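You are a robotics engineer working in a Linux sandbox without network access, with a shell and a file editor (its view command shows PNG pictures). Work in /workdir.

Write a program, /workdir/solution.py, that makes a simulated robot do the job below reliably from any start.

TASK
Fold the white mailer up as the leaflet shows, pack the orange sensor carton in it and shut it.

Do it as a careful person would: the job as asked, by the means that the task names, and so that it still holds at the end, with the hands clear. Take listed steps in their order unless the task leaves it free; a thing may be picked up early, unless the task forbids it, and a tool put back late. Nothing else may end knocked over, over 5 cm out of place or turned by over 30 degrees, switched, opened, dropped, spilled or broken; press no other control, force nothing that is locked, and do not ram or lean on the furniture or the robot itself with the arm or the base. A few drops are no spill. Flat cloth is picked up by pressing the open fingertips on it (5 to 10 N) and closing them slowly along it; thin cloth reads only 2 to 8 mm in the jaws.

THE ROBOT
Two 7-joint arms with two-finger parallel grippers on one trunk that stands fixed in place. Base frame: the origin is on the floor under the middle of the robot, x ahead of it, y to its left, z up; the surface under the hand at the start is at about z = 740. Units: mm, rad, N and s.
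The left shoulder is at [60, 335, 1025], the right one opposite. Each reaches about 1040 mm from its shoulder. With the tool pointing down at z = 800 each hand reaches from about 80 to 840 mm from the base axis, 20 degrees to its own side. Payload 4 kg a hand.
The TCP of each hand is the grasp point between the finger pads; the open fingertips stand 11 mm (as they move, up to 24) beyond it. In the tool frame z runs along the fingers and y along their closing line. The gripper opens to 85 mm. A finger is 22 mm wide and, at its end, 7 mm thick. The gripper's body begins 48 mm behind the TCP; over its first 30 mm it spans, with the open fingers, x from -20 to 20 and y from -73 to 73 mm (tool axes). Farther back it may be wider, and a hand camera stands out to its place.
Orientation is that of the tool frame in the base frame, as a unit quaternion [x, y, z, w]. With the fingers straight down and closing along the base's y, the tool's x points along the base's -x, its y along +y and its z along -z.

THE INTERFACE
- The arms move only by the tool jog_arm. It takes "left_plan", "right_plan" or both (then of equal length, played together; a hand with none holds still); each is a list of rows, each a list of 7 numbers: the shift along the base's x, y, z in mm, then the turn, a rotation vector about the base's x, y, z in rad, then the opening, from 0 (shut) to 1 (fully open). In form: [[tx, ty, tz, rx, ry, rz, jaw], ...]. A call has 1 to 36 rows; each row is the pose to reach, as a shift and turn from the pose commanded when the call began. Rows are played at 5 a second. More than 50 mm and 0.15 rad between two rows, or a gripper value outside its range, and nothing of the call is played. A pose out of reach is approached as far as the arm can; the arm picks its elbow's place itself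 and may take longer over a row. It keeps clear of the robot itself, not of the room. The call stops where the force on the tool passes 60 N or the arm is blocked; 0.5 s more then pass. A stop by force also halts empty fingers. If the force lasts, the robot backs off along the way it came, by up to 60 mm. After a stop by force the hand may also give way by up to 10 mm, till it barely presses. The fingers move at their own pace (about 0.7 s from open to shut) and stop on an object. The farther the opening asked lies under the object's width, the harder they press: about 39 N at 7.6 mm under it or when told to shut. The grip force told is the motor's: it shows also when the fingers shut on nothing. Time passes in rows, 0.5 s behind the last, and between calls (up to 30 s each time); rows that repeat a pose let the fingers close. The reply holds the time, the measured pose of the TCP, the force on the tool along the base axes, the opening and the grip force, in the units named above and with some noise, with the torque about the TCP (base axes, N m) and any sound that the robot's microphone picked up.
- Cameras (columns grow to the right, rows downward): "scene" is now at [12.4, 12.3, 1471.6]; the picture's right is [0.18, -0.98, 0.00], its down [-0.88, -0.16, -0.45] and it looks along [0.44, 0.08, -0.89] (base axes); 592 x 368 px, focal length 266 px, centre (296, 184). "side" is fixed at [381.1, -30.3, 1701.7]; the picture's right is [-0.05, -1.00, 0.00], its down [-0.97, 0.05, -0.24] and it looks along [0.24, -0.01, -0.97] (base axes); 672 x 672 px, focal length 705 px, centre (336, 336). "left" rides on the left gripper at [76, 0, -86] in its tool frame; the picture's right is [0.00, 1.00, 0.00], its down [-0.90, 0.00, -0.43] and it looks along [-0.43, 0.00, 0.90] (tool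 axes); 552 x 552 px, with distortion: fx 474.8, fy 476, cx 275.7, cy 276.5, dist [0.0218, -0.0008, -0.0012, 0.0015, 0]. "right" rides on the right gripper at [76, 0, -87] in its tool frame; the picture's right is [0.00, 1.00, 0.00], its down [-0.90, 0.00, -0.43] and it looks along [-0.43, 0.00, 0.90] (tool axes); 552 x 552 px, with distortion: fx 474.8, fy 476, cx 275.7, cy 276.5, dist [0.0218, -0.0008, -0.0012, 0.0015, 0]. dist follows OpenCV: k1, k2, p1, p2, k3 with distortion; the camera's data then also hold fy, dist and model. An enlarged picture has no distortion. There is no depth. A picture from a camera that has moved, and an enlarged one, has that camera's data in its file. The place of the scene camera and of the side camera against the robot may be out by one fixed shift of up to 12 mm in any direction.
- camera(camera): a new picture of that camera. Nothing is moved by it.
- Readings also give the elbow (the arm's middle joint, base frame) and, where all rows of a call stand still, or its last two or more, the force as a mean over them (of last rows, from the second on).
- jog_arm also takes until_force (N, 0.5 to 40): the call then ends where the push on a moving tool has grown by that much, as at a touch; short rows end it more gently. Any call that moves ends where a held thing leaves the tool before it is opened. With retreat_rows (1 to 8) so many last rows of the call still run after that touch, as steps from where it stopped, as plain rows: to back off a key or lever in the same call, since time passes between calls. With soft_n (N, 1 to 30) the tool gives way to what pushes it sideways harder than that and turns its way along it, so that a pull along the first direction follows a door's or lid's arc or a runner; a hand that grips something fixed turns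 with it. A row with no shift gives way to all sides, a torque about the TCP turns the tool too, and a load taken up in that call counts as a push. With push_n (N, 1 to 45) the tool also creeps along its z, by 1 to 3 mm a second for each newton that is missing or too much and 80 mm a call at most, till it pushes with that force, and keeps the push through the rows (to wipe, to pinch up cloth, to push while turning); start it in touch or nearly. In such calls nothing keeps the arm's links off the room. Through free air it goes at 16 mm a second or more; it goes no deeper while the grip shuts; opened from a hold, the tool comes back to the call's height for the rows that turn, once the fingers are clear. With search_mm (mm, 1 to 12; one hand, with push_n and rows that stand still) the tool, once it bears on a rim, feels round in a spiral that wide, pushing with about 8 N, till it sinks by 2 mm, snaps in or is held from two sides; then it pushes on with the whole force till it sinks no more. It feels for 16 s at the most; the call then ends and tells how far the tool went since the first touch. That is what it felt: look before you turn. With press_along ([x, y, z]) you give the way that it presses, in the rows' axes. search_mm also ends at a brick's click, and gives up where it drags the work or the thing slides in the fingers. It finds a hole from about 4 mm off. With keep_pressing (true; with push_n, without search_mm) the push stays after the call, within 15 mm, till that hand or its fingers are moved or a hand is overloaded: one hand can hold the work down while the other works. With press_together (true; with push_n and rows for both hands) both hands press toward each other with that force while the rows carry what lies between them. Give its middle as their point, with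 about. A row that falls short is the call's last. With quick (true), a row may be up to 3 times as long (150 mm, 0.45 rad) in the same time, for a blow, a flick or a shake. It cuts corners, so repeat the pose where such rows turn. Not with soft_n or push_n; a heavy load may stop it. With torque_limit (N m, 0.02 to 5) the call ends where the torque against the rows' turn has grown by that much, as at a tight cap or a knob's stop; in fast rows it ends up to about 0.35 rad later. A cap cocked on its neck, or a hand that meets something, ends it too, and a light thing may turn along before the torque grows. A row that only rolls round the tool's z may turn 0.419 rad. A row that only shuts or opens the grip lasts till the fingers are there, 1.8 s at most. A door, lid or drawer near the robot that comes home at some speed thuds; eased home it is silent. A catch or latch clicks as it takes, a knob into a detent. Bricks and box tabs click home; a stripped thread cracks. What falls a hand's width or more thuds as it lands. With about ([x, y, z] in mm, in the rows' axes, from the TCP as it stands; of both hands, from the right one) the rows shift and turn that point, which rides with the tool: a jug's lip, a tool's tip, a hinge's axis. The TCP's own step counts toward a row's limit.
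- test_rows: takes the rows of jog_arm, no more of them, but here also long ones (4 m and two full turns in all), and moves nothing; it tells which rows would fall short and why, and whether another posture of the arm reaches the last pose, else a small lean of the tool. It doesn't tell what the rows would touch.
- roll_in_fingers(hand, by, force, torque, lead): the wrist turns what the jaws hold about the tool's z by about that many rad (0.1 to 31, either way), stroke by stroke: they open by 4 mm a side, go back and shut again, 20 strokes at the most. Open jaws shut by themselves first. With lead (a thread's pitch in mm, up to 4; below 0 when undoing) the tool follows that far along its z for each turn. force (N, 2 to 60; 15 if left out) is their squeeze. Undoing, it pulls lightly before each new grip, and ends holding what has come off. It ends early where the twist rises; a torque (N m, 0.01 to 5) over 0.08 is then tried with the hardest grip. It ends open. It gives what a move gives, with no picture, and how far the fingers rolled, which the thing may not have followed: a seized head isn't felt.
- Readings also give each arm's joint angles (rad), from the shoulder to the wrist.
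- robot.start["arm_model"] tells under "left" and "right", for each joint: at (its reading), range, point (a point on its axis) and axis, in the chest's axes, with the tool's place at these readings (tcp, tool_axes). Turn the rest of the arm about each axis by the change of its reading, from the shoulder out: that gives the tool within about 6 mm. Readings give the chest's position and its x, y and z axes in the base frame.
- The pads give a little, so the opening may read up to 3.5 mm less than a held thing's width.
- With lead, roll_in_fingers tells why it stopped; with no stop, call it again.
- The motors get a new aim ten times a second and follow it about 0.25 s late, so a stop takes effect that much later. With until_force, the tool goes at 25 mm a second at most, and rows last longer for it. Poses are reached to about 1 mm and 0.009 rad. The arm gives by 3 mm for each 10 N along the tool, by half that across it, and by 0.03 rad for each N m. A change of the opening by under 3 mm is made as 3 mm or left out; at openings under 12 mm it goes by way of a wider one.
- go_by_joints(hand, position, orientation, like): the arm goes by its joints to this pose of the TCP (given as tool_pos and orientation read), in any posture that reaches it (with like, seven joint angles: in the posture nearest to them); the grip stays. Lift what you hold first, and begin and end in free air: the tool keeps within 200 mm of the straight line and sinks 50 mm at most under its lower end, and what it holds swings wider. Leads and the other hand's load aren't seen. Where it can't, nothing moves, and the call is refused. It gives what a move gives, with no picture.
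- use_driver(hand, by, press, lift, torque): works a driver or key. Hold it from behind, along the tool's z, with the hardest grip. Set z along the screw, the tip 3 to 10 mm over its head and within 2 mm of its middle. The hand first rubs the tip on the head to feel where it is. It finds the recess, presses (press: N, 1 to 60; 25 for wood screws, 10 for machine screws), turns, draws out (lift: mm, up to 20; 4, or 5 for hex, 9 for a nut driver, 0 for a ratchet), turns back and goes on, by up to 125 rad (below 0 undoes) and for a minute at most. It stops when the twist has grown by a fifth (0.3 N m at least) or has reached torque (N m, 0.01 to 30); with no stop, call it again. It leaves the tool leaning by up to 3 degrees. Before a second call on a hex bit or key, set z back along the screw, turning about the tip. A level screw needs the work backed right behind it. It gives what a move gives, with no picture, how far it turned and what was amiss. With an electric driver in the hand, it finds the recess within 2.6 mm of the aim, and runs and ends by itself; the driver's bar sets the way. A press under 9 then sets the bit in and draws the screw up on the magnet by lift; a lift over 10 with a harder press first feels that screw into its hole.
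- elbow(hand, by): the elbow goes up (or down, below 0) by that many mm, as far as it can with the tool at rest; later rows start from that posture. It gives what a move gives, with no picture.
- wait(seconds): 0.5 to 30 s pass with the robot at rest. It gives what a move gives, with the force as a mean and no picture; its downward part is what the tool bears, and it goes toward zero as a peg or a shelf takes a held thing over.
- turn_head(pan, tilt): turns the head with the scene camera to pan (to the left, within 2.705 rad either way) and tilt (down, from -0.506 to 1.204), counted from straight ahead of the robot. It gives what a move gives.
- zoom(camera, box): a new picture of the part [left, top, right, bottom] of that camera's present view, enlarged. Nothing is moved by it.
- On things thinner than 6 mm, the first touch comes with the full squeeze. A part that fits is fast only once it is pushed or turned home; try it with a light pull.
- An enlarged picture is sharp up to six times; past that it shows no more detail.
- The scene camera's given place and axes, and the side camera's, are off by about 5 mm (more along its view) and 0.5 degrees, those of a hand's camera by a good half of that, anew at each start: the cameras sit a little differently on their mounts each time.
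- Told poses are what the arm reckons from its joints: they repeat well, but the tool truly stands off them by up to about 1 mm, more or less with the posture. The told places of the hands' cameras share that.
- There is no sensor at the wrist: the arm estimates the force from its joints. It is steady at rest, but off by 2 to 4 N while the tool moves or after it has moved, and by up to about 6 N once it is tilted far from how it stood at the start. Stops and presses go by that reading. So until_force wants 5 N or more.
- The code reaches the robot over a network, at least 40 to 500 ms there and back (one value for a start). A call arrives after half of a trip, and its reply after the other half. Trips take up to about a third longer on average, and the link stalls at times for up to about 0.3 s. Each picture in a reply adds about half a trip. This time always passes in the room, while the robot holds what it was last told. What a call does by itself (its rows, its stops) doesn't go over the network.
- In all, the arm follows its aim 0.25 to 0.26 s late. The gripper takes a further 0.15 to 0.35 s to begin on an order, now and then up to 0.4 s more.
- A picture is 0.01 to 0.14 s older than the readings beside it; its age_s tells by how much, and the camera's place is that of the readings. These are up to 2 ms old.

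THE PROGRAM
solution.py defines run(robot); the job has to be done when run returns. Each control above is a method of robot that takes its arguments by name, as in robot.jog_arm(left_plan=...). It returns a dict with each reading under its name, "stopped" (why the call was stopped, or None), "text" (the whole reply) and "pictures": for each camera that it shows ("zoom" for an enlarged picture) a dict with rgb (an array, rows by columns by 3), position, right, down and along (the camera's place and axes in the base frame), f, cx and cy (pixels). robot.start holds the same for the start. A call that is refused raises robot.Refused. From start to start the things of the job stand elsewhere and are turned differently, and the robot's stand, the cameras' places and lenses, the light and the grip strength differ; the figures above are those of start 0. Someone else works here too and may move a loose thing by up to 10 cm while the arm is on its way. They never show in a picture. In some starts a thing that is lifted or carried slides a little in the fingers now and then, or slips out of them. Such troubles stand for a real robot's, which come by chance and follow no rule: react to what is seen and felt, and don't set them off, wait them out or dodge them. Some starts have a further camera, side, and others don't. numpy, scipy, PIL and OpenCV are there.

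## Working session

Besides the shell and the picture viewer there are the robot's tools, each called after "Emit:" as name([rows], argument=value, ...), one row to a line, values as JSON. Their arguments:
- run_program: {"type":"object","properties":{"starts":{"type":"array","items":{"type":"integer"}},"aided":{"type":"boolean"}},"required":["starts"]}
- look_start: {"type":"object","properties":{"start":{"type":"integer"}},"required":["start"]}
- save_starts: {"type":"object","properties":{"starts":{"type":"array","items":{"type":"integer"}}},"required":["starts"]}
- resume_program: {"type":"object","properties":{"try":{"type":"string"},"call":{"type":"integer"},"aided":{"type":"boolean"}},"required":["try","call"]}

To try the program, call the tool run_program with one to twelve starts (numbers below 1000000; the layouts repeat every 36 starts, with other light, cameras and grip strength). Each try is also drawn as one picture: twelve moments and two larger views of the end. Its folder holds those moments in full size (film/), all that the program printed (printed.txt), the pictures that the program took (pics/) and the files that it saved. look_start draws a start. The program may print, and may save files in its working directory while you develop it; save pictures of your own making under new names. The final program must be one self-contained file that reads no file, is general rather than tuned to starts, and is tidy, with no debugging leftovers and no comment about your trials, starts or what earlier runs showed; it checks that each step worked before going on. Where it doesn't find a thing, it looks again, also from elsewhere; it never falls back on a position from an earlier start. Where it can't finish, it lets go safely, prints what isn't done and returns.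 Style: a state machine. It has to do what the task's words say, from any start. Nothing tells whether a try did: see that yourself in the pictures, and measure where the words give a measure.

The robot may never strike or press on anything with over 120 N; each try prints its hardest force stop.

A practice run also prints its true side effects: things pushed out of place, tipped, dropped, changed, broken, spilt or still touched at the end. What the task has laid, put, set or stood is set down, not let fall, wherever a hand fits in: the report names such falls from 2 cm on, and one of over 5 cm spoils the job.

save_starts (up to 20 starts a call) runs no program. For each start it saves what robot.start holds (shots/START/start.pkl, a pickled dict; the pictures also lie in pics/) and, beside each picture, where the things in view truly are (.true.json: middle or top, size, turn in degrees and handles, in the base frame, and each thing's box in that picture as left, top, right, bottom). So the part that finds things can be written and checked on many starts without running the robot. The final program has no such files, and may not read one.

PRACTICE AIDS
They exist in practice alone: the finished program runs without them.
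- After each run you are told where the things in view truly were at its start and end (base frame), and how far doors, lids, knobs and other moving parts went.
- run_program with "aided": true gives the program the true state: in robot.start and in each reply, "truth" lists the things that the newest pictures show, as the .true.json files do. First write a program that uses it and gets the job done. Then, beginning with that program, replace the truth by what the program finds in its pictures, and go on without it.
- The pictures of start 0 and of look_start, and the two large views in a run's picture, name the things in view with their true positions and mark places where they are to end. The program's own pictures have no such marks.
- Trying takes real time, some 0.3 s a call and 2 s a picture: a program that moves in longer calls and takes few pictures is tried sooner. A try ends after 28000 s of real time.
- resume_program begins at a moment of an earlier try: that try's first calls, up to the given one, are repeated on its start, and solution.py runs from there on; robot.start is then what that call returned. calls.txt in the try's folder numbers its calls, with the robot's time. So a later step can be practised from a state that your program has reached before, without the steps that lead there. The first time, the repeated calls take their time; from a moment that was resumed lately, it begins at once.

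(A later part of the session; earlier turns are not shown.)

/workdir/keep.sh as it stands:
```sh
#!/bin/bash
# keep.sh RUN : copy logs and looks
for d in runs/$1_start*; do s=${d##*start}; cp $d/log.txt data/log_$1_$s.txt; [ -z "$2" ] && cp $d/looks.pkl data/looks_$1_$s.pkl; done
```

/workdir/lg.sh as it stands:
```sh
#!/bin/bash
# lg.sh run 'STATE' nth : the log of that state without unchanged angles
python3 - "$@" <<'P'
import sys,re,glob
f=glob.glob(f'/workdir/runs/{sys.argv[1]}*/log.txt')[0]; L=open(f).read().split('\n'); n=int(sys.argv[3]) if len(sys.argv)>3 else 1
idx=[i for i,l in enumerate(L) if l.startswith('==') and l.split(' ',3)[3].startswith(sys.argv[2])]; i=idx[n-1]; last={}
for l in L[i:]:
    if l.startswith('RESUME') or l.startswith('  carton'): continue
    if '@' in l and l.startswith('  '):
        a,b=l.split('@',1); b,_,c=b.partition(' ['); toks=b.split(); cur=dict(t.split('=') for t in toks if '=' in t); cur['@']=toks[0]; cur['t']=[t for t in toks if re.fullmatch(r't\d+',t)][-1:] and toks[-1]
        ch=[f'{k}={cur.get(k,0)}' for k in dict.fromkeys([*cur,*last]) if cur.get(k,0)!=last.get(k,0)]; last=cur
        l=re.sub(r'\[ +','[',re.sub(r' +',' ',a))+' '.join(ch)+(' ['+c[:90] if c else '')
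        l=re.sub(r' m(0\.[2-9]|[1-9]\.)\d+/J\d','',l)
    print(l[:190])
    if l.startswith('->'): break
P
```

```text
truly, at the end (base frame, mm): white mailer middle [441.0, -62.0, 741.0], turned -86.0 degrees; orange sensor carton middle [440.0, -55.0, 757.0], turned -87.0 degrees; white mailer inside top [445.0, -62.0, 743.0], turned -86.0 degrees; white mailer right wall top middle [447.0, -147.0, 796.0], turned to 92.1 degrees (shut 90.0, open 0.0); white mailer right outer wall middle [447.0, -151.0, 769.0], turned to 89.5 degrees (shut 90.0, open 0.0); white mailer right front ear middle [417.0, -149.0, 768.0], turned to 89.4 degrees (shut 90.0, open 0.0); white mailer right inner wall middle [446.0, -143.0, 770.0], turned to 87.1 degrees (shut 90.0, open 0.0); white mailer right lid wing middle [447.0, -134.0, 775.0], turned to 103.1 degrees (shut 90.0, open 0.0); white mailer right back ear middle [475.0, -145.0, 767.0], turned to 89.4 degrees (shut 90.0, open 0.0); white mailer lid middle [442.0, -62.0, 794.0], turned to 91.5 degrees (shut 90.0, open 0.0); white mailer front wall middle [389.0, -66.0, 769.0], turned to 89.3 degrees (shut 90.0, open 0.0); white mailer tuck flap middle [392.0, -65.0, 768.0], turned to 88.0 degrees (shut 90.0, open 0.0); white mailer back wall middle [492.0, -59.0, 769.0], turned to 91.1 degrees (shut 90.0, open 0.0); white mailer left wall top middle [435.0, 23.0, 796.0], turned to 91.8 degrees (shut 90.0, open 0.0)
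truly, parts that move: white mailer left inner wall turns from 90 (shut) to 0 (open) degrees: -0 at the start, -0 to 110.6 on the way, 87.5 at the end; white mailer left wall top turns from 90 (shut) to 0 (open) degrees: -0 at the start, -2.4 to 94.8 on the way, 91.8 at the end; white mailer left front ear turns from 90 (shut) to 0 (open) degrees: -0 at the start, -51 to 172 on the way, 89.4 at the end; white mailer left outer wall turns from 90 (shut) to 0 (open) degrees: -0 at the start, -1.4 to 90.6 on the way, 89.5 at the end; white mailer left back ear turns from 90 (shut) to 0 (open) degrees: 0 at the start, -34.1 to 172 on the way, 89.4 at the end; white mailer front wall turns from 90 (shut) to 0 (open) degrees: 0 at the start, 0 to 154.4 on the way, 89.3 at the end; white mailer right lid wing turns from 90 (shut) to 0 (open) degrees: 0 at the start, 0 to 172 on the way, 103.1 at the end; white mailer right back ear turns from 90 (shut) to 0 (open) degrees: 0 at the start, -34.1 to 172 on the way, 89.4 at the end
Setback while trying to take the hands clear: a pose was out of reach
The carton is packed and the mailer is shut.
t=859 SHUT {} @441,-62,-86.0 fr=89 ba=91 li=92 tu=88 Lfe=89 Lbe=89 Lo=90 Lr=92 Li=88 Lw=103 Rfe=89 Rbe=89 Ro=90 Rr=92 Ri=87 Rw=103

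start 41: the program ran to its end; ended at 990 s after 427 calls; force stops 1, the hardest at 60 N; side effects: none; picture: runs/054_start41/film.png
truly, at the start (base frame, mm): white mailer middle [431.0, -139.0, 741.0], turned -50.0 degrees; orange sensor carton middle [469.0, 178.0, 754.0], turned -24.0 degrees; white mailer inside top [434.0, -137.0, 743.0], turned -50.0 degrees; blue plug middle [464.0, -390.0, 746.0], turned -90.0 degrees; blue plug middle [488.0, -433.0, 746.0], turned -90.0 degrees; white mailer right inner wall middle [545.0, -274.0, 741.0], turned to -0.0 degrees (shut 90.0, open 0.0); white mailer right wall top middle [526.0, -251.0, 741.0], turned to -0.0 degrees (shut 90.0, open 0.0); white mailer right front ear middle [441.0, -271.0, 741.0], turned to -0.0 degrees (shut 90.0, open 0.0); green plug middle [464.0, -476.0, 746.0], turned -90.0 degrees; white mailer right outer wall middle [506.0, -228.0, 741.0], turned to -0.0 degrees (shut 90.0, open 0.0); green plug middle [488.0, -519.0, 746.0], turned -90.0 degrees; blue patch lead middle [362.0, -413.0, 742.0]; white mailer left lid wing middle [489.0, 36.0, 741.0], turned to 0.0 degrees (shut 90.0, open 0.0); white mailer right back ear middle [560.0, -171.0, 741.0], turned to 0.0 degrees (shut 90.0, open 0.0); green patch lead middle [363.0, -499.0, 742.0]; white mailer tuck flap middle [607.0, 9.0, 741.0], turned to -0.0 degrees (shut 90.0, open 0.0)
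truly, at the end (base frame, mm): white mailer middle [444.0, -5.0, 741.0], turned -88.0 degrees; orange sensor carton middle [442.0, 6.0, 757.0], turned -88.0 degrees; white mailer inside top [448.0, -5.0, 743.0], turned -88.0 degrees; blue plug middle [464.0, -390.0, 746.0], turned -90.0 degrees; blue plug middle [488.0, -433.0, 746.0], turned -90.0 degrees; blue patch lead middle [362.0, -413.0, 742.0]; green plug middle [464.0, -476.0, 746.0], turned -90.0 degrees; green patch lead middle [363.0, -499.0, 742.0]; green plug middle [488.0, -519.0, 746.0], turned -90.0 degrees; yellow plug middle [464.0, -562.0, 746.0], turned -90.0 degrees; yellow patch lead middle [363.0, -585.0, 742.0]; yellow plug middle [488.0, -605.0, 746.0], turned -90.0 degrees; white mailer right wall top middle [446.0, -90.0, 796.0], turned to 91.4 degrees (shut 90.0, open 0.0); white mailer left wall top middle [441.0, 80.0, 796.0], turned to 92.4 degrees (shut 90.0, open 0.0); white mailer right outer wall middle [446.0, -94.0, 769.0], turned to 89.5 degrees (shut 90.0, open 0.0); white mailer right front ear middle [417.0, -91.0, 768.0], turned to 89.4 degrees (shut 90.0, open 0.0)
truly, parts that move: white mailer right inner wall turns from 90 (shut) to 0 (open) degrees: -0 at the start, -0 to 109.9 on the way, 87.8 at the end; white mailer right wall top turns from 90 (shut) to 0 (open) degrees: -0 at the start, -2.4 to 95.2 on the way, 91.4 at the end; white mailer right front ear turns from 90 (shut) to 0 (open) degrees: -0 at the start, -47.6 to 172 on the way, 89.4 at the end; white mailer right outer wall turns from 90 (shut) to 0 (open) degrees: -0 at the start, -2 to 90.6 on the way, 89.5 at the end; white mailer left lid wing turns from 90 (shut) to 0 (open) degrees: 0 at the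 start, -0.7 to 172 on the way, 103.2 at the end; white mailer right back ear turns from 90 (shut) to 0 (open) degrees: 0 at the start, -50.5 to 172 on the way, 89.4 at the end; white mailer tuck flap turns from 90 (shut) to 0 (open) degrees: -0 at the start, -52.3 to 116.4 on the way, 88.8 at the end; white mailer front wall turns from 90 (shut) to 0 (open) degrees: 0 at the start, 0 to 153.5 on the way, 89.4 at the end
Setback while trying to fold the ears in: stopped in row 3 (left hand): the force on the tool passed its limit at 60 N (the readings are from after the stop)
The carton is packed and the mailer is shut.
t=989 SHUT {'FOLD_EARS(1,)': 2} @444,-5,-88.0 fr=89 ba=91 li=91 tu=89 Lfe=89 Lbe=89 Lo=90 Lr=92 Li=87 Lw=103 Rfe=89 Rbe=89 Ro=90 Rr=91 Ri=88 Rw=103

start 42: the program ran to its end; ended at 921 s after 410 calls; force stops 0; side effects: none; picture: runs/054_start42/film.png
truly, at the start (base frame, mm): white mailer middle [543.0, -163.0, 741.0], turned -42.0 degrees; orange sensor carton middle [400.0, 185.0, 754.0], turned 56.0 degrees; white mailer inside top [546.0, -160.0, 743.0], turned -42.0 degrees; white mailer front wall middle [491.0, -221.0, 741.0], turned to -0.0 degrees (shut 90.0, open 0.0); white mailer right front ear middle [571.0, -292.0, 741.0], turned to -0.0 degrees (shut 90.0, open 0.0); white mailer left lid wing middle [576.0, 19.0, 741.0], turned to 0.0 degrees (shut 90.0, open 0.0); white mailer left inner wall middle [412.0, -45.0, 741.0], turned to 0.0 degrees (shut 90.0, open 0.0); white mailer left back ear middle [515.0, -33.0, 741.0], turned to 0.0 degrees (shut 90.0, open 0.0); white mailer left wall top middle [434.0, -65.0, 741.0], turned to -0.0 degrees (shut 90.0, open 0.0); white mailer left front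 ear middle [412.0, -149.0, 741.0], turned to -0.0 degrees (shut 90.0, open 0.0); white mailer left outer wall middle [457.0, -85.0, 741.0], turned to -0.0 degrees (shut 90.0, open 0.0); white mailer right outer wall middle [630.0, -240.0, 741.0], turned to -0.0 degrees (shut 90.0, open 0.0); white mailer right wall top middle [652.0, -261.0, 741.0], turned to -0.0 degrees (shut 90.0, open 0.0); white mailer right inner wall middle [675.0, -281.0, 741.0], turned to 0.0 degrees (shut 90.0, open 0.0); white mailer lid middle [648.0, -46.0, 741.0], turned to -0.0 degrees (shut 90.0, open 0.0); white mailer back wall middle [596.0, -104.0, 741.0], turned to -0.0 degrees (shut 90.0, open 0.0)
truly, at the end (base frame, mm): white mailer middle [416.0, -3.0, 741.0], turned -89.0 degrees; orange sensor carton middle [415.0, 2.0, 757.0], turned -89.0 degrees; white mailer inside top [420.0, -3.0, 743.0], turned -89.0 degrees; white mailer right wall top middle [417.0, -88.0, 796.0], turned to 93.5 degrees (shut 90.0, open 0.0); white mailer left wall top middle [415.0, 82.0, 796.0], turned to 92.4 degrees (shut 90.0, open 0.0); white mailer right outer wall middle [417.0, -92.0, 769.0], turned to 89.5 degrees (shut 90.0, open 0.0); white mailer right front ear middle [387.0, -89.0, 768.0], turned to 89.4 degrees (shut 90.0, open 0.0); white mailer left outer wall middle [415.0, 85.0, 769.0], turned to 89.5 degrees (shut 90.0, open 0.0); white mailer right back ear middle [445.0, -88.0, 767.0], turned to 89.5 degrees (shut 90.0, open 0.0); white mailer right inner wall middle [417.0, -84.0, 769.0], turned to 85.7 degrees (shut 90.0, open 0.0); white mailer right lid wing middle [417.0, -76.0, 776.0], turned to 103.1 degrees (shut 90.0, open 0.0); white mailer left back ear middle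 [444.0, 82.0, 767.0], turned to 89.4 degrees (shut 90.0, open 0.0); white mailer left front ear middle [386.0, 82.0, 768.0], turned to 89.6 degrees (shut 90.0, open 0.0); white mailer left inner wall middle [415.0, 78.0, 770.0], turned to 86.8 degrees (shut 90.0, open 0.0); white mailer left lid wing middle [416.0, 69.0, 776.0], turned to 103.2 degrees (shut 90.0, open 0.0)
truly, parts that move: white mailer front wall turns from 90 (shut) to 0 (open) degrees: -0 at the start, -0.1 to 155.8 on the way, 89.2 at the end; white mailer right front ear turns from 90 (shut) to 0 (open) degrees: -0 at the start, -55.7 to 172 on the way, 89.4 at the end; white mailer left lid wing turns from 90 (shut) to 0 (open) degrees: 0 at the start, 0 to 172 on the way, 103.2 at the end; white mailer left inner wall turns from 90 (shut) to 0 (open) degrees: 0 at the start, 0 to 110.4 on the way, 86.8 at the end; white mailer left back ear turns from 90 (shut) to 0 (open) degrees: 0 at the start, -37 to 172 on the way, 89.4 at the end; white mailer left wall top turns from 90 (shut) to 0 (open) degrees: -0 at the start, -2.4 to 94.6 on the way, 92.4 at the end; white mailer left front ear turns from 90 (shut) to 0 (open) degrees: -0 at the start, -55.7 to 172 on the way, 89.6 at the end; white mailer left outer wall turns from 90 (shut) to 0 (open) degrees: -0 at the start, -1.8 to 90.6 on the way, 89.5 at the end
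The carton is packed and the mailer is shut.
t=921 SHUT {'PARK()': 2} @416,-3,-89.0 fr=89 ba=91 li=90 tu=89 Lfe=90 Lbe=89 Lo=90 Lr=92 Li=87 Lw=103 Rfe=89 Rbe=90 Ro=90 Rr=94 Ri=86 Rw=103

start 43: the program ran to its end; ended at 496 s after 233 calls; force stops 0; side effects: none; picture: runs/054_start43/film.png
truly, at the start (base frame, mm): white mailer middle [606.0, -241.0, 741.0], turned -57.0 degrees; orange sensor carton middle [625.0, 54.0, 754.0], turned 46.0 degrees; white mailer inside top [609.0, -239.0, 743.0], turned -57.0 degrees; white mailer right front ear middle [599.0, -374.0, 741.0], turned to -0.0 degrees (shut 90.0, open 0.0); white mailer front wall middle [540.0, -284.0, 741.0], turned to 0.0 degrees (shut 90.0, open 0.0); white mailer right outer wall middle [669.0, -339.0, 741.0], turned to -0.0 degrees (shut 90.0, open 0.0); white mailer right wall top middle [686.0, -364.0, 741.0], turned to -0.0 degrees (shut 90.0, open 0.0); white mailer right inner wall middle [702.0, -390.0, 741.0], turned to -0.0 degrees (shut 90.0, open 0.0); white mailer left front ear middle [482.0, -194.0, 741.0], turned to -0.0 degrees (shut 90.0, open 0.0); white mailer right back ear middle [729.0, -289.0, 741.0], turned to 0.0 degrees (shut 90.0, open 0.0); white mailer back wall middle [672.0, -198.0, 741.0], turned to -0.0 degrees (shut 90.0, open 0.0); white mailer left outer wall middle [542.0, -144.0, 741.0], turned to -0.0 degrees (shut 90.0, open 0.0); white mailer left wall top middle [526.0, -118.0, 741.0], turned to -0.0 degrees (shut 90.0, open 0.0); white mailer left inner wall middle [509.0, -93.0, 741.0], turned to -0.0 degrees (shut 90.0, open 0.0); white mailer left back ear middle [612.0, -109.0, 741.0], turned to 0.0 degrees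 (shut 90.0, open 0.0); white mailer right lid wing middle [790.0, -237.0, 741.0], turned to 0.0 degrees (shut 90.0, open 0.0)
truly, at the end (base frame, mm): white mailer middle [517.0, -16.0, 772.0], turned -63.0 degrees; orange sensor carton middle [668.0, 119.0, 754.0], turned 45.0 degrees; white mailer inside top [521.0, -15.0, 773.0], turned -63.0 degrees; white mailer left lid wing middle [523.0, 68.0, 895.0], turned to 1.0 degrees (shut 90.0, open 0.0); white mailer right front ear middle [507.0, -141.0, 773.0], turned to -32.7 degrees (shut 90.0, open 0.0); white mailer left back ear middle [523.0, 98.0, 820.0], turned to -16.7 degrees (shut 90.0, open 0.0); white mailer right lid wing middle [611.0, -100.0, 853.0], turned to 0.3 degrees (shut 90.0, open 0.0); white mailer tuck flap middle [568.0, -34.0, 945.0], turned to -7.7 degrees (shut 90.0, open 0.0); white mailer left inner wall middle [445.0, 122.0, 736.0], turned to 1.5 degrees (shut 90.0, open 0.0); white mailer right inner wall middle [597.0, -170.0, 747.0], turned to 13.3 degrees (shut 90.0, open 0.0); white mailer left wall top middle [456.0, 101.0, 754.0], turned to 1.4 degrees (shut 90.0, open 0.0); white mailer left outer wall middle [467.0, 79.0, 774.0], turned to -51.8 degrees (shut 90.0, open 0.0); white mailer left front ear middle [415.0, 40.0, 819.0], turned to -28.5 degrees (shut 90.0, open 0.0); white mailer right wall top middle [583.0, -144.0, 742.0], turned to 9.0 degrees (shut 90.0, open 0.0); white mailer front wall middle [471.0, -47.0, 798.0], turned to 83.9 degrees (shut 90.0, open 0.0); white mailer right outer wall middle [569.0, -117.0, 747.0], turned to 1.5 degrees (shut 90.0, open 0.0)
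truly, parts that move: white mailer right front ear turns from 90 (shut) to 0 (open) degrees: -0 at the start, -68.5 to -0 on the way, -32.7 at the end; white mailer front wall turns from 90 (shut) to 0 (open) degrees: 0 at the start, 0 to 156.6 on the way, 83.9 at the end; white mailer right outer wall turns from 90 (shut) to 0 (open) degrees: -0 at the start, -4.4 to 13.1 on the way, 1.5 at the end; white mailer right wall top turns from 90 (shut) to 0 (open) degrees: -0 at the start, -0 to 41.5 on the way, 9 at the end; white mailer right inner wall turns from 90 (shut) to 0 (open) degrees: -0 at the start, -0 to 37.8 on the way, 13.3 at the end; white mailer left front ear turns from 90 (shut) to 0 (open) degrees: -0 at the start, -58 to -0 on the way, -28.5 at the end; white mailer right back ear turns from 90 (shut) to 0 (open) degrees: 0 at the start, -35.2 to 0.3 on the way, -16.9 at the end; white mailer back wall turns from 90 (shut) to 0 (open) degrees: -0 at the start, -4 to 150 on the way, 89 at the end
Setback while trying to see how the mailer stands: the mailer is not to be made out
Setback while trying to see how the mailer stands: the mailer is not to be made out
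Setback while trying to see how the mailer stands: the mailer is not to be made out
Setback while trying to see how the mailer stands: the mailer is not to be made out
Setback while trying to see how the mailer stands: the mailer is not to be made out
Not done: see how the mailer stands; fold the ears in; raise a side wall; roll a side wall over into its slot; pack the carton; bend the wings and the tuck flap; shut the lid
t=435 FOLD_EARS 1 {'STEER(0,)': 2, 'CREASE(1,)': 2, 'INSPECT()': 6} @517,-16,-63.0 fr=84 ba=89 li=10 tu=-8 Lfe=-28 Lbe=-17 Lo=-52 Rfe=-33 Rbe=-17 Rr=9 Ri=13

start 55: the program ran to its end; ended at 875 s after 408 calls; force stops 0; side effects: none; picture: runs/054_start55/film.png
truly, at the start (base frame, mm): white mailer middle [436.0, -41.0, 741.0], turned -53.0 degrees; orange sensor carton middle [426.0, 220.0, 754.0], turned 154.0 degrees; white mailer inside top [439.0, -39.0, 743.0], turned -53.0 degrees; mailer leaflet middle [743.0, 279.0, 873.0], turned -38.0 degrees; white mailer right inner wall middle [542.0, -183.0, 741.0], turned to 0.0 degrees (shut 90.0, open 0.0); white mailer right wall top middle [524.0, -159.0, 741.0], turned to -0.0 degrees (shut 90.0, open 0.0); white mailer right outer wall middle [505.0, -134.0, 741.0], turned to -0.0 degrees (shut 90.0, open 0.0); white mailer right front ear middle [438.0, -174.0, 741.0], turned to -0.0 degrees (shut 90.0, open 0.0); white mailer left lid wing middle [504.0, 130.0, 741.0], turned to 0.0 degrees (shut 90.0, open 0.0); white mailer right back ear middle [563.0, -81.0, 741.0], turned to 0.0 degrees (shut 90.0, open 0.0); white mailer tuck flap middle [621.0, 96.0, 741.0], turned to -0.0 degrees (shut 90.0, open 0.0); white mailer front wall middle [373.0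, -88.0, 741.0], turned to -0.0 degrees (shut 90.0, open 0.0); white mailer left back ear middle [434.0, 91.0, 741.0], turned to 0.0 degrees (shut 90.0, open 0.0); white mailer lid middle [562.0, 52.0, 741.0], turned to -0.0 degrees (shut 90.0, open 0.0); white mailer back wall middle [500.0, 6.0, 741.0], turned to -0.0 degrees (shut 90.0, open 0.0); white mailer right lid wing middle [620.0, -25.0, 741.0], turned to 0.0 degrees (shut 90.0, open 0.0)
truly, at the end (base frame, mm): white mailer middle [411.0, 1.0, 741.0], turned -90.0 degrees; orange sensor carton middle [410.0, -8.0, 757.0], turned 90.0 degrees; white mailer inside top [415.0, 1.0, 743.0], turned -90.0 degrees; white mailer left wall top middle [411.0, 86.0, 796.0], turned to 92.8 degrees (shut 90.0, open 0.0); white mailer right wall top middle [410.0, -84.0, 796.0], turned to 92.2 degrees (shut 90.0, open 0.0); mailer leaflet middle [743.0, 279.0, 873.0], turned -38.0 degrees; white mailer left outer wall middle [411.0, 89.0, 769.0], turned to 89.5 degrees (shut 90.0, open 0.0); white mailer right outer wall middle [410.0, -88.0, 769.0], turned to 89.5 degrees (shut 90.0, open 0.0); white mailer left back ear middle [440.0, 86.0, 767.0], turned to 89.4 degrees (shut 90.0, open 0.0); white mailer left front ear middle [382.0, 86.0, 768.0], turned to 89.4 degrees (shut 90.0, open 0.0); white mailer left inner wall middle [411.0, 82.0, 769.0], turned to 86.5 degrees (shut 90.0, open 0.0); white mailer right back ear middle [439.0, -84.0, 767.0], turned to 89.4 degrees (shut 90.0, open 0.0); white mailer right inner wall middle [410.0, -81.0, 770.0], turned to 87.0 degrees (shut 90.0, open 0.0); white mailer right front ear middle [381.0, -84.0, 768.0], turned to 89.4 degrees (shut 90.0, open 0.0); white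 mailer left lid wing middle [411.0, 73.0, 778.0], turned to 103.2 degrees (shut 90.0, open 0.0); white mailer right lid wing middle [410.0, -72.0, 778.0], turned to 103.1 degrees (shut 90.0, open 0.0)
truly, parts that move: white mailer right inner wall turns from 90 (shut) to 0 (open) degrees: 0 at the start, 0 to 109.3 on the way, 87 at the end; white mailer right wall top turns from 90 (shut) to 0 (open) degrees: -0 at the start, -2.4 to 94.9 on the way, 92.2 at the end; white mailer right outer wall turns from 90 (shut) to 0 (open) degrees: -0 at the start, -1.3 to 90.8 on the way, 89.5 at the end; white mailer right front ear turns from 90 (shut) to 0 (open) degrees: -0 at the start, -48.6 to 172 on the way, 89.4 at the end; white mailer left lid wing turns from 90 (shut) to 0 (open) degrees: 0 at the start, 0 to 172 on the way, 103.2 at the end; white mailer right back ear turns from 90 (shut) to 0 (open) degrees: 0 at the start, -35.9 to 172 on the way, 89.4 at the end; white mailer tuck flap turns from 90 (shut) to 0 (open) degrees: -0 at the start, -51.7 to 116.4 on the way, 91.6 at the end; white mailer front wall turns from 90 (shut) to 0 (open) degrees: -0 at the start, -0 to 153.8 on the way, 89.1 at the end
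The carton is packed and the mailer is shut.
t=875 SHUT {} @411,1,-90.0 fr=89 ba=91 li=88 tu=92 Lfe=89 Lbe=89 Lo=90 Lr=93 Li=86 Lw=103 Rfe=89 Rbe=89 Ro=90 Rr=92 Ri=87 Rw=103

start 69: the program ran to its end; ended at 872 s after 406 calls; force stops 0; side effects: none; picture: runs/054_start69/film.png
truly, at the start (base frame, mm): white mailer middle [359.0, -180.0, 742.0], turned -129.0 degrees; orange sensor carton middle [536.0, 152.0, 754.0], turned 41.0 degrees; white mailer inside top [362.0, -183.0, 743.0], turned -129.0 degrees; blue plug middle [488.0, -433.0, 746.0], turned -90.0 degrees; blue plug middle [463.0, -391.0, 746.0], turned -89.0 degrees; green plug middle [464.0, -476.0, 746.0], turned -90.0 degrees; green plug middle [488.0, -519.0, 746.0], turned -90.0 degrees; white mailer tuck flap middle [537.0, -326.0, 742.0], turned to 0.0 degrees (shut 90.0, open 0.0); white mailer right lid wing middle [419.0, -355.0, 742.0], turned to -0.1 degrees (shut 90.0, open 0.0); yellow plug middle [464.0, -562.0, 746.0], turned -90.0 degrees; white mailer lid middle [480.0, -279.0, 742.0], turned to -0.1 degrees (shut 90.0, open 0.0); blue patch lead middle [362.0, -414.0, 742.0]; green patch lead middle [363.0, -499.0, 742.0]; yellow plug middle [488.0, -605.0, 746.0], turned -90.0 degrees; white mailer right back ear middle [351.0, -313.0, 742.0], turned to -0.0 degrees (shut 90.0, open 0.0); white mailer back wall middle [420.0, -230.0, 742.0], turned to 0.0 degrees (shut 90.0, open 0.0)
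truly, at the end (base frame, mm): white mailer middle [439.0, -23.0, 741.0], turned -89.0 degrees; orange sensor carton middle [437.0, -18.0, 757.0], turned -88.0 degrees; white mailer inside top [443.0, -23.0, 743.0], turned -89.0 degrees; blue plug middle [464.0, -392.0, 746.0], turned -95.0 degrees; blue patch lead middle [363.0, -412.0, 742.0]; blue plug middle [488.0, -433.0, 746.0], turned -90.0 degrees; green plug middle [464.0, -476.0, 746.0], turned -90.0 degrees; green patch lead middle [363.0, -499.0, 742.0]; green plug middle [488.0, -519.0, 746.0], turned -90.0 degrees; yellow plug middle [464.0, -562.0, 746.0], turned -90.0 degrees; yellow patch lead middle [363.0, -585.0, 742.0]; yellow plug middle [488.0, -605.0, 746.0], turned -90.0 degrees; white mailer right wall top middle [441.0, -108.0, 796.0], turned to 92.3 degrees (shut 90.0, open 0.0); white mailer right outer wall middle [441.0, -111.0, 769.0], turned to 89.5 degrees (shut 90.0, open 0.0); white mailer right front ear middle [412.0, -108.0, 768.0], turned to 89.4 degrees (shut 90.0, open 0.0); white mailer right inner wall middle [441.0, -104.0, 770.0], turned to 87.0 degrees (shut 90.0, open 0.0)
truly, parts that move: white mailer tuck flap turns from 90 (shut) to 0 (open) degrees: 0 at the start, -42.5 to 116.4 on the way, 91.6 at the end; white mailer right lid wing turns from 90 (shut) to 0 (open) degrees: -0.1 at the start, -0.1 to 172 on the way, 103 at the end; white mailer lid turns from 90 (shut) to 0 (open) degrees: -0.1 at the start, -9 to 87.9 on the way, 87.9 at the end; white mailer right back ear turns from 90 (shut) to 0 (open) degrees: -0 at the start, -46.3 to 172 on the way, 89.4 at the end; white mailer back wall turns from 90 (shut) to 0 (open) degrees: 0 at the start,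 -0.1 to 152.9 on the way, 91.2 at the end; white mailer right outer wall turns from 90 (shut) to 0 (open) degrees: -0 at the start, -1.6 to 90.9 on the way, 89.5 at the end; white mailer right wall top turns from 90 (shut) to 0 (open) degrees: 0 at the start, -2.4 to 94.5 on the way, 92.3 at the end; white mailer right inner wall turns from 90 (shut) to 0 (open) degrees: 0 at the start, 0 to 108.7 on the way, 87 at the end
The carton is packed and the mailer is shut.
t=872 SHUT {} @439,-23,-89.0 fr=89 ba=91 li=88 tu=92 Lfe=90 Lbe=89 Lo=90 Lr=92 Li=87 Lw=103 Rfe=89 Rbe=89 Ro=90 Rr=92 Ri=87 Rw=103

start 58: the program ran to its end; ended at 943 s after 409 calls; force stops 0; side effects: none; picture: runs/054_start58/film.png
truly, at the start (base frame, mm): white mailer middle [395.0, -95.0, 741.0], turned -116.0 degrees; orange sensor carton middle [579.0, 60.0, 754.0], turned -59.0 degrees; white mailer inside top [399.0, -97.0, 743.0], turned -116.0 degrees; white mailer left inner wall middle [472.0, 65.0, 741.0], turned to -0.0 degrees (shut 90.0, open 0.0); white mailer left wall top middle [459.0, 38.0, 741.0], turned to -0.0 degrees (shut 90.0, open 0.0); white mailer left outer wall middle [445.0, 10.0, 741.0], turned to -0.0 degrees (shut 90.0, open 0.0); white mailer left back ear middle [512.0, -32.0, 741.0], turned to 0.0 degrees (shut 90.0, open 0.0); white mailer left front ear middle [372.0, 35.0, 741.0], turned to -0.0 degrees (shut 90.0, open 0.0); white mailer left lid wing middle [579.0, -75.0, 741.0], turned to 0.0 degrees (shut 90.0, open 0.0); white mailer right lid wing middle [495.0, -250.0, 741.0], turned to 0.0 degrees (shut 90.0, open 0.0); white mailer back wall middle [467.0, -129.0, 741.0], turned to -0.0 degrees (shut 90.0,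 open 0.0); white mailer right back ear middle [419.0, -225.0, 741.0], turned to 0.0 degrees (shut 90.0, open 0.0); white mailer lid middle [537.0, -162.0, 741.0], turned to -0.0 degrees (shut 90.0, open 0.0); white mailer front wall middle [324.0, -61.0, 741.0], turned to 0.0 degrees (shut 90.0, open 0.0); white mailer right outer wall middle [345.0, -200.0, 741.0], turned to -0.0 degrees (shut 90.0, open 0.0); white mailer right wall top middle [332.0, -227.0, 741.0], turned to -0.0 degrees (shut 90.0, open 0.0)
truly, at the end (base frame, mm): white mailer middle [450.0, -30.0, 741.0], turned -91.0 degrees; orange sensor carton middle [448.0, -42.0, 757.0], turned -92.0 degrees; white mailer inside top [454.0, -30.0, 743.0], turned -91.0 degrees; blue plug middle [514.0, -540.0, 746.0], turned -90.0 degrees; blue patch lead middle [412.0, -563.0, 742.0]; blue plug middle [538.0, -583.0, 746.0], turned -90.0 degrees; white mailer right wall top middle [448.0, -116.0, 796.0], turned to 92.7 degrees (shut 90.0, open 0.0); green plug middle [514.0, -626.0, 746.0], turned -90.0 degrees; green patch lead middle [413.0, -649.0, 742.0]; white mailer right outer wall middle [448.0, -119.0, 769.0], turned to 89.5 degrees (shut 90.0, open 0.0); white mailer right front ear middle [419.0, -115.0, 768.0], turned to 89.4 degrees (shut 90.0, open 0.0); white mailer right inner wall middle [448.0, -112.0, 769.0], turned to 86.5 degrees (shut 90.0, open 0.0); white mailer right back ear middle [477.0, -116.0, 767.0], turned to 89.4 degrees (shut 90.0, open 0.0); white mailer right lid wing middle [449.0, -103.0, 775.0], turned to 103.1 degrees (shut 90.0, open 0.0); green plug middle [538.0, -669.0, 746.0], turned -90.0 degrees; white mailer left wall top middle [451.0, 55.0, 796.0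], turned to 92.4 degrees (shut 90.0, open 0.0)
truly, parts that move: white mailer left inner wall turns from 90 (shut) to 0 (open) degrees: -0 at the start, -0 to 110.1 on the way, 86.9 at the end; white mailer left wall top turns from 90 (shut) to 0 (open) degrees: -0 at the start, -2.4 to 94.5 on the way, 92.4 at the end; white mailer left outer wall turns from 90 (shut) to 0 (open) degrees: -0 at the start, -0 to 90.5 on the way, 89.5 at the end; white mailer left back ear turns from 90 (shut) to 0 (open) degrees: 0 at the start, -39.9 to 172 on the way, 89.4 at the end; white mailer left front ear turns from 90 (shut) to 0 (open) degrees: -0 at the start, -45 to 172 on the way, 89.4 at the end; white mailer left lid wing turns from 90 (shut) to 0 (open) degrees: 0 at the start, -0.5 to 172 on the way, 103.3 at the end; white mailer right lid wing turns from 90 (shut) to 0 (open) degrees: 0 at the start, 0 to 172 on the way, 103.1 at the end; white mailer back wall turns from 90 (shut) to 0 (open) degrees: -0 at the start, -0.1 to 151.2 on the way, 91.3 at the end
The carton is packed and the mailer is shut.
t=943 SHUT {} @450,-30,-91.0 fr=89 ba=91 li=91 tu=88 Lfe=89 Lbe=89 Lo=90 Lr=92 Li=87 Lw=103 Rfe=89 Rbe=89 Ro=90 Rr=93 Ri=86 Rw=103

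start 71: the program ran to its end; ended at 868 s after 383 calls; force stops 0; side effects: none; picture: runs/054_start71/film.png
truly, at the start (base frame, mm): white mailer middle [423.0, -141.0, 741.0], turned -10.0 degrees; orange sensor carton middle [630.0, 123.0, 754.0], turned 179.0 degrees; white mailer inside top [423.0, -137.0, 743.0], turned -10.0 degrees; white mailer right front ear middle [515.0, -236.0, 741.0], turned to -0.0 degrees (shut 90.0, open 0.0); mailer leaflet middle [740.0, -240.0, 873.0], turned -98.0 degrees; white mailer right wall top middle [567.0, -166.0, 741.0], turned to -0.0 degrees (shut 90.0, open 0.0); white mailer front wall middle [409.0, -218.0, 741.0], turned to 0.0 degrees (shut 90.0, open 0.0); white mailer right outer wall middle [537.0, -161.0, 741.0], turned to -0.0 degrees (shut 90.0, open 0.0); white mailer right inner wall middle [597.0, -172.0, 741.0], turned to -0.0 degrees (shut 90.0, open 0.0); white mailer tuck flap middle [463.0, 86.0, 741.0], turned to -0.0 degrees (shut 90.0, open 0.0); white mailer lid middle [450.0, 13.0, 741.0], turned to -0.0 degrees (shut 90.0, open 0.0); blue plug middle [464.0, -490.0, 746.0], turned -90.0 degrees; white mailer left lid wing middle [355.0, 31.0, 741.0], turned to 0.0 degrees (shut 90.0, open 0.0); white mailer right lid wing middle [546.0, -3.0, 741.0], turned to 0.0 degrees (shut 90.0, open 0.0); white mailer back wall middle [437.0, -63.0, 741.0], turned to -0.0 degrees (shut 90.0, open 0.0); white mailer right back ear middle [542.0, -83.0, 741.0], turned to 0.0 degrees (shut 90.0, open 0.0)
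truly, at the end (base frame, mm): white mailer middle [443.0, -23.0, 741.0], turned -90.0 degrees; orange sensor carton middle [749.0, 118.0, 754.0], turned 111.0 degrees; white mailer inside top [447.0, -23.0, 743.0], turned -90.0 degrees; blue plug middle [464.0, -490.0, 746.0], turned -90.0 degrees; blue patch lead middle [362.0, -513.0, 742.0]; blue plug middle [488.0, -533.0, 746.0], turned -90.0 degrees; green plug middle [464.0, -576.0, 746.0], turned -90.0 degrees; white mailer right lid wing middle [495.0, -120.0, 847.0], turned to 0.4 degrees (shut 90.0, open 0.0); green patch lead middle [363.0, -599.0, 742.0]; green plug middle [488.0, -619.0, 746.0], turned -90.0 degrees; white mailer right wall top middle [442.0, -108.0, 796.0], turned to 91.6 degrees (shut 90.0, open 0.0); white mailer left lid wing middle [494.0, 74.0, 847.0], turned to 6.8 degrees (shut 90.0, open 0.0); yellow plug middle [464.0, -662.0, 746.0], turned -90.0 degrees; white mailer right outer wall middle [442.0, -111.0, 769.0], turned to 89.5 degrees (shut 90.0, open 0.0); white mailer right front ear middle [414.0, -107.0, 767.0], turned to 89.4 degrees (shut 90.0, open 0.0); white mailer right inner wall middle [442.0, -104.0, 770.0], turned to 87.7 degrees (shut 90.0, open 0.0)
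truly, parts that move: white mailer right front ear turns from 90 (shut) to 0 (open) degrees: -0 at the start, -49.1 to 172 on the way, 89.4 at the end; white mailer right wall top turns from 90 (shut) to 0 (open) degrees: -0 at the start, -2.2 to 92.9 on the way, 91.6 at the end; white mailer front wall turns from 90 (shut) to 0 (open) degrees: 0 at the start, 0 to 153.9 on the way, 90.3 at the end; white mailer right outer wall turns from 90 (shut) to 0 (open) degrees: -0 at the start, -1.8 to 90.9 on the way, 89.5 at the end; white mailer right inner wall turns from 90 (shut) to 0 (open) degrees: -0 at the start, -0 to 110.5 on the way, 87.7 at the end; white mailer tuck flap turns from 90 (shut) to 0 (open) degrees: -0 at the start, -51.9 to 89.4 on the way, -4 at the end; white mailer lid turns from 90 (shut) to 0 (open) degrees: -0 at the start, -0.2 to 24.2 on the way, -0.1 at the end; white mailer left lid wing turns from 90 (shut) to 0 (open) degrees: 0 at the start, 0 to 6.8 on the way, 6.8 at the end
Setback while trying to pack the carton: a pose is out of reach
Setback while trying to pack the carton: a pose is out of reach
Setback while trying to pack the carton: a pose is out of reach
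Setback while trying to pack the carton: a pose is out of reach
Setback while trying to pack the carton: a pose is out of reach
Not done: pack the carton; bend the wings and the tuck flap; shut the lid
t=867 PACK {'PACK()': 6} @443,-23,-90.0 fr=90 ba=90 tu=-4 Lfe=89 Lbe=89 Lo=90 Lr=93 Li=86 Lw=7 Rfe=89 Rbe=89 Ro=90 Rr=92 Ri=88

start 49: the program ran to its end; ended at 895 s after 394 calls; force stops 0; side effects: none; picture: runs/054_start49/film.png
truly, at the start (base frame, mm): white mailer middle [565.0, -44.0, 741.0], turned -85.0 degrees; orange sensor carton middle [431.0, 167.0, 754.0], turned 120.0 degrees; white mailer inside top [569.0, -43.0, 743.0], turned -85.0 degrees; white mailer right front ear middle [497.0, -157.0, 741.0], turned to -0.0 degrees (shut 90.0, open 0.0); white mailer right inner wall middle [580.0, -220.0, 741.0], turned to -0.0 degrees (shut 90.0, open 0.0); white mailer right wall top middle [577.0, -190.0, 741.0], turned to -0.0 degrees (shut 90.0, open 0.0); white mailer right outer wall middle [575.0, -159.0, 741.0], turned to -0.0 degrees (shut 90.0, open 0.0); white mailer left inner wall middle [551.0, 133.0, 741.0], turned to -0.0 degrees (shut 90.0, open 0.0); white mailer left wall top middle [553.0, 103.0, 741.0], turned to -0.0 degrees (shut 90.0, open 0.0); white mailer front wall middle [487.0, -50.0, 741.0], turned to 0.0 degrees (shut 90.0, open 0.0); white mailer right back ear middle [652.0, -144.0, 741.0], turned to 0.0 degrees (shut 90.0, open 0.0); white mailer left front ear middle [479.0, 57.0, 741.0], turned to -0.0 degrees (shut 90.0, open 0.0); white mailer left outer wall middle [556.0, 72.0, 741.0], turned to -0.0 degrees (shut 90.0, open 0.0); white mailer back wall middle [644.0, -37.0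, 741.0], turned to -0.0 degrees (shut 90.0, open 0.0); white mailer left back ear middle [634.0, 70.0, 741.0], turned to 0.0 degrees (shut 90.0, open 0.0); mailer leaflet middle [813.0, 266.0, 873.0], turned -46.0 degrees
truly, at the end (base frame, mm): white mailer middle [439.0, 37.0, 741.0], turned -89.0 degrees; orange sensor carton middle [438.0, 50.0, 757.0], turned -89.0 degrees; white mailer inside top [443.0, 38.0, 743.0], turned -89.0 degrees; white mailer left wall top middle [437.0, 123.0, 796.0], turned to 92.9 degrees (shut 90.0, open 0.0); white mailer left outer wall middle [437.0, 126.0, 769.0], turned to 89.5 degrees (shut 90.0, open 0.0); white mailer left front ear middle [408.0, 122.0, 768.0], turned to 89.4 degrees (shut 90.0, open 0.0); white mailer left lid wing middle [436.0, 110.0, 780.0], turned to 103.2 degrees (shut 90.0, open 0.0); white mailer left inner wall middle [437.0, 119.0, 769.0], turned to 86.3 degrees (shut 90.0, open 0.0); white mailer left back ear middle [466.0, 123.0, 767.0], turned to 89.4 degrees (shut 90.0, open 0.0); white mailer right wall top middle [440.0, -48.0, 796.0], turned to 92.5 degrees (shut 90.0, open 0.0); white mailer lid middle [439.0, 37.0, 799.0], turned to 85.5 degrees (shut 90.0, open 0.0); white mailer right outer wall middle [440.0, -51.0, 769.0], turned to 89.5 degrees (shut 90.0, open 0.0); white mailer right front ear middle [411.0, -48.0, 768.0], turned to 89.4 degrees (shut 90.0, open 0.0); white mailer right inner wall middle [440.0, -44.0, 770.0], turned to 86.8 degrees (shut 90.0, open 0.0); white mailer tuck flap middle [390.0, 37.0, 778.0], turned to 93.8 degrees (shut 90.0, open 0.0); white mailer right lid wing middle [439.0, -35.0, 780.0], turned to 103.1 degrees (shut 90.0, open 0.0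)
truly, parts that move: white mailer right front ear turns from 90 (shut) to 0 (open) degrees: -0 at the start, -48.3 to 172 on the way, 89.4 at the end; white mailer right inner wall turns from 90 (shut) to 0 (open) degrees: -0 at the start, -0 to 110.5 on the way, 86.8 at the end; white mailer right wall top turns from 90 (shut) to 0 (open) degrees: -0 at the start, -2.4 to 95.1 on the way, 92.5 at the end; white mailer right outer wall turns from 90 (shut) to 0 (open) degrees: -0 at the start, -1.7 to 90.9 on the way, 89.5 at the end; white mailer left inner wall turns from 90 (shut) to 0 (open) degrees: -0 at the start, -0 to 110.6 on the way, 86.3 at the end; white mailer left wall top turns from 90 (shut) to 0 (open) degrees: -0 at the start, -2.4 to 94.7 on the way, 92.9 at the end; white mailer front wall turns from 90 (shut) to 0 (open) degrees: 0 at the start, 0 to 153.6 on the way, 89.3 at the end; white mailer right back ear turns from 90 (shut) to 0 (open) degrees: 0 at the start, -40.2 to 172 on the way, 89.4 at the end
The carton is packed and the mailer is shut.
t=894 SHUT {} @439,37,-89.0 fr=89 ba=91 li=86 tu=94 Lfe=89 Lbe=89 Lo=90 Lr=93 Li=86 Lw=103 Rfe=89 Rbe=89 Ro=90 Rr=92 Ri=87 Rw=103

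start 70: the program ran to its end; ended at 917 s after 409 calls; force stops 0; side effects: none; picture: runs/054_start70/film.png
truly, at the start (base frame, mm): white mailer middle [623.0, -94.0, 741.0], turned -73.0 degrees; orange sensor carton middle [499.0, 172.0, 754.0], turned -77.0 degrees; white mailer inside top [627.0, -93.0, 743.0], turned -73.0 degrees; white mailer left inner wall middle [572.0, 75.0, 741.0], turned to -0.0 degrees (shut 90.0, open 0.0); white mailer front wall middle [547.0, -116.0, 741.0], turned to 0.0 degrees (shut 90.0, open 0.0); white mailer right front ear middle [579.0, -219.0, 741.0], turned to -0.0 degrees (shut 90.0, open 0.0); white mailer left wall top middle [581.0, 47.0, 741.0], turned to -0.0 degrees (shut 90.0, open 0.0); mailer leaflet middle [785.0, 239.0, 873.0], turned -36.0 degrees; white mailer left front ear middle [518.0, -13.0, 741.0], turned to -0.0 degrees (shut 90.0, open 0.0); white mailer left outer wall middle [590.0, 17.0, 741.0], turned to -0.0 degrees (shut 90.0, open 0.0); white mailer right outer wall middle [656.0, -205.0, 741.0], turned to -0.0 degrees (shut 90.0, open 0.0); white mailer left back ear middle [666.0, 31.0, 741.0], turned to 0.0 degrees (shut 90.0, open 0.0); white mailer right wall top middle [665.0, -235.0, 741.0], turned to -0.0 degrees (shut 90.0, open 0.0); white mailer right inner wall middle [674.0, -263.0, 741.0], turned to -0.0 degrees (shut 90.0, open 0.0); white mailer left lid wing middle [746.0, 44.0, 741.0], turned to 0.0 degrees (shut 90.0, open 0.0); white mailer back wall middle [699.0, -71.0, 741.0], turned to -0.0 degrees (shut 90.0, open 0.0)
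truly, at the end (base frame, mm): white mailer middle [423.0, 25.0, 741.0], turned -87.0 degrees; orange sensor carton middle [418.0, 36.0, 757.0], turned 93.0 degrees; white mailer inside top [427.0, 25.0, 743.0], turned -87.0 degrees; white mailer left wall top middle [418.0, 110.0, 796.0], turned to 93.6 degrees (shut 90.0, open 0.0); white mailer left outer wall middle [418.0, 114.0, 769.0], turned to 89.5 degrees (shut 90.0, open 0.0); white mailer left back ear middle [446.0, 112.0, 767.0], turned to 89.4 degrees (shut 90.0, open 0.0); white mailer left inner wall middle [418.0, 107.0, 769.0], turned to 85.6 degrees (shut 90.0, open 0.0); white mailer left front ear middle [388.0, 109.0, 768.0], turned to 89.5 degrees (shut 90.0, open 0.0); white mailer left lid wing middle [419.0, 98.0, 776.0], turned to 103.2 degrees (shut 90.0, open 0.0); white mailer right wall top middle [427.0, -60.0, 796.0], turned to 91.5 degrees (shut 90.0, open 0.0); white mailer right outer wall middle [428.0, -63.0, 769.0], turned to 89.5 degrees (shut 90.0, open 0.0); white mailer right front ear middle [398.0, -61.0, 768.0], turned to 89.4 degrees (shut 90.0, open 0.0); white mailer right inner wall middle [427.0, -56.0, 770.0], turned to 87.8 degrees (shut 90.0, open 0.0); white mailer right back ear middle [456.0, -58.0, 767.0], turned to 89.4 degrees (shut 90.0, open 0.0); white mailer right lid wing middle [427.0, -47.0, 776.0], turned to 103.2 degrees (shut 90.0, open 0.0); white mailer lid middle [423.0, 25.0, 795.0], turned to 90.4 degrees (shut 90.0, open 0.0)
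truly, parts that move: white mailer left inner wall turns from 90 (shut) to 0 (open) degrees: -0 at the start, -0 to 109.7 on the way, 85.6 at the end; white mailer front wall turns from 90 (shut) to 0 (open) degrees: 0 at the start, 0 to 154.4 on the way, 89.1 at the end; white mailer right front ear turns from 90 (shut) to 0 (open) degrees: -0 at the start, -51 to 172 on the way, 89.4 at the end; white mailer left wall top turns from 90 (shut) to 0 (open) degrees: -0 at the start, -2.5 to 96.9 on the way, 93.6 at the end; white mailer left front ear turns from 90 (shut) to 0 (open) degrees: -0 at the start, -51 to 172 on the way, 89.5 at the end; white mailer left outer wall turns from 90 (shut) to 0 (open) degrees: -0 at the start, -0.3 to 90.8 on the way, 89.5 at the end; white mailer right outer wall turns from 90 (shut) to 0 (open) degrees: -0 at the start, -2 to 90.8 on the way, 89.5 at the end; white mailer left back ear turns from 90 (shut) to 0 (open) degrees: 0 at the start, -38.6 to 172 on the way, 89.4 at the end
Setback while trying to take the hands clear: a pose was out of reach
The carton is packed and the mailer is shut.
t=916 SHUT {} @423,25,-87.0 fr=89 ba=91 li=90 tu=89 Lfe=90 Lbe=89 Lo=90 Lr=94 Li=86 Lw=103 Rfe=89 Rbe=89 Ro=90 Rr=92 Ri=88 Rw=103
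```

```bash
cd /workdir; ./keep.sh 054; for s in 49 55; do ./lg.sh 054_start$s SHUT 1 | sed -n '7,24p;$p' | cut -c1-140; done; grep "^->  SHUT" data/log_054_*.txt | cut -c1-90
```

```text
 372 855 L(-3 1 24|68.0) R(-2 -2 -1|62.0) r[0 92 219] 
 373 857 L(-3 1 24|68.0) R(-2 0 2|62.0) r[0 92 181] 
 374 858 L(-3 1 24|68.0) R(-2 -2 1|62.0) r[0 60 172] li=3
 375 860 L(-3 1 24|68.0) R(-0 -2 3|62.0) r[0 50 165] li=7 tu=64
 376 862 L(-3 1 24|68.0) R(-0 -2 4|62.0) r[0 37 154] ba=91 li=12 tu=79
 377 863 L(-3 1 24|68.0) R(0 -2 3|62.4) r[0 18 135] li=25 tu=93 @=438,38,-89.0
 378 865 L(-3 1 24|68.0) R(-3 -2 4|62.7) r[0 3 109] li=41 tu=108
 379 867 L(-3 1 24|68.0) R(-5 -2 4|62.7) r[0 -2 92] ba=90 li=54 tu=116
 380 868 L(-3 1 24|68.0) R(-8 -2 4|62.7) r[0 -5 79] ba=89 li=63
 381 869 L(-2 1 24|68.0) R(-6 -3 5|62.7) r[0 -8 69] ba=88 li=70 tu=112
 382 871 L(-2 1 24|68.0) R(-3 -2 1|62.7) r[0 -11 70] ba=90 li=68 tu=108 ['stopped in row 3 (right hand): the held thing left the tool; the c
 383 872 L(-2 1 24|68.0) R(-3 -2 1|62.7) r[0 -11 70] tu=107 @=439,38,-89.0
 384 874 L(-2 1 24|68.0) R(0 -1 5|66.0) r[0 -13 69] tu=103
 385 875 L(-3 1 23|68.0) R(2 -2 4|70.3) r[0 -17 65] ba=91 li=74 tu=101 Rr=92
 386 876 L(-3 1 24|68.0) R(2 -1 5|71.0) r[0 -19 60] li=83 tu=96
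 387 878 L(-2 1 24|68.0) R(2 -1 7|71.0) r[0 -19 59] fr=89 li=85 tu=94
 388 884 L(-2 1 24|68.0) R(2 -1 6|71.0) li=86 @=439,37,-89.0
 389 886 L(-2 1 23|68.0) R(-0 -2 -1|70.0) r[0 -21 65] 
->  SHUT @439,37,-88.8 fr=89 ba=91 li=90 tu=86 Lfe=91 Lbe=91 Lo=88 Lr=92 Li=87 Lw=100 Rfe=91 Rbe=91 Ro=88 Rr=92 Ri=87 Rw=100 packed
 387 841 L(-4 -1 25|68.0) R(2 0 -1|62.0) r[0 92 219] 
 388 842 L(-4 -1 25|68.0) R(-0 0 -1|62.0) r[0 92 181] 
 389 844 L(-4 -1 25|68.0) R(1 -1 -1|62.0) r[0 59 172] li=4
 390 845 L(-4 -1 25|68.0) R(0 0 1|62.0) r[0 49 165] li=7 tu=64
 391 846 L(-4 -1 25|68.0) R(1 -0 2|62.0) r[0 37 154] ba=91 li=12 tu=78
 392 848 L(-4 -1 25|68.0) R(0 -1 3|62.4) r[0 17 135] li=25 tu=92
 393 849 L(-4 -1 25|68.0) R(-2 -2 3|62.8) r[0 2 109] li=42 tu=106 @=411,1,-90.0
 394 851 L(-4 -1 25|68.0) R(-2 -2 2|62.8) r[0 -3 92] ba=90 li=54 tu=115
 395 852 L(-4 -1 25|68.0) R(-5 -1 2|63.2) r[0 -6 79] ba=89 li=63 tu=116
 396 853 L(-4 -1 25|68.0) R(-4 -1 4|63.2) r[0 -9 69] li=70 tu=112
 397 854 L(-4 -1 25|68.0) R(-2 0 -0|62.8) r[0 -10 70] ba=90 li=69 tu=110
 398 856 L(-4 -1 25|68.0) R(-1 -2 4|66.0) r[0 -13 68] ba=91 li=68 tu=104
 399 857 L(-4 -1 25|68.4) R(6 -0 3|70.8) r[0 -15 64] li=74 tu=102
 400 858 L(-4 -1 25|68.4) R(4 0 4|70.8) r[0 -17 59] li=84 tu=95
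 401 860 L(-4 -1 25|68.4) R(4 -1 5|71.2) r[0 -18 57] fr=89 li=88 tu=92
 402 866 L(-4 -1 25|68.4) R(4 -2 5|71.2) 
 403 867 L(-4 -1 25|68.4) R(1 0 -1|70.0) r[0 -21 64] 
 404 869 L(-4 -1 25|68.4) R(0 0 -1|70.0) r[0 -21 221] 
->  SHUT @411,0,-90.1 fr=90 ba=91 li=94 tu=86 Lfe=90 Lbe=90 Lo=89 Lr=92 Li=87 Lw=100 Rfe=93 Rbe=90 Ro=88 Rr=92 Ri=87 Rw=100 packed
data/log_054_38.txt:->  SHUT @443,-42,-90.7 fr=88 ba=91 li=92 tu=84 Lfe=91 Lbe=91 Lo=89 Lr
data/log_054_39.txt:->  SHUT @441,-61,-86.2 fr=88 ba=91 li=92 tu=84 Lfe=89 Lbe=90 Lo=89 Lr
data/log_054_41.txt:->  SHUT @444,-5,-87.9 fr=88 ba=92 li=91 tu=93 Lfe=93 Lbe=91 Lo=88 Lr=
data/log_054_42.txt:->  SHUT @417,-3,-89.3 fr=89 ba=91 li=93 tu=84 Lfe=93 Lbe=91 Lo=89 Lr=
data/log_054_49.txt:->  SHUT @439,37,-88.8 fr=89 ba=91 li=90 tu=86 Lfe=91 Lbe=91 Lo=88 Lr=
data/log_054_55.txt:->  SHUT @411,0,-90.1 fr=90 ba=91 li=94 tu=86 Lfe=90 Lbe=90 Lo=89 Lr=9
data/log_054_58.txt:->  SHUT @452,-31,-91.4 fr=89 ba=91 li=91 tu=84 Lfe=90 Lbe=90 Lo=88 Lr
data/log_054_69.txt:->  SHUT @440,-22,-88.7 fr=89 ba=92 li=96 tu=86 Lfe=92 Lbe=90 Lo=89 Lr
data/log_054_70.txt:->  SHUT @422,25,-86.7 fr=89 ba=91 li=93 tu=83 Lfe=92 Lbe=90 Lo=88 Lr=
```

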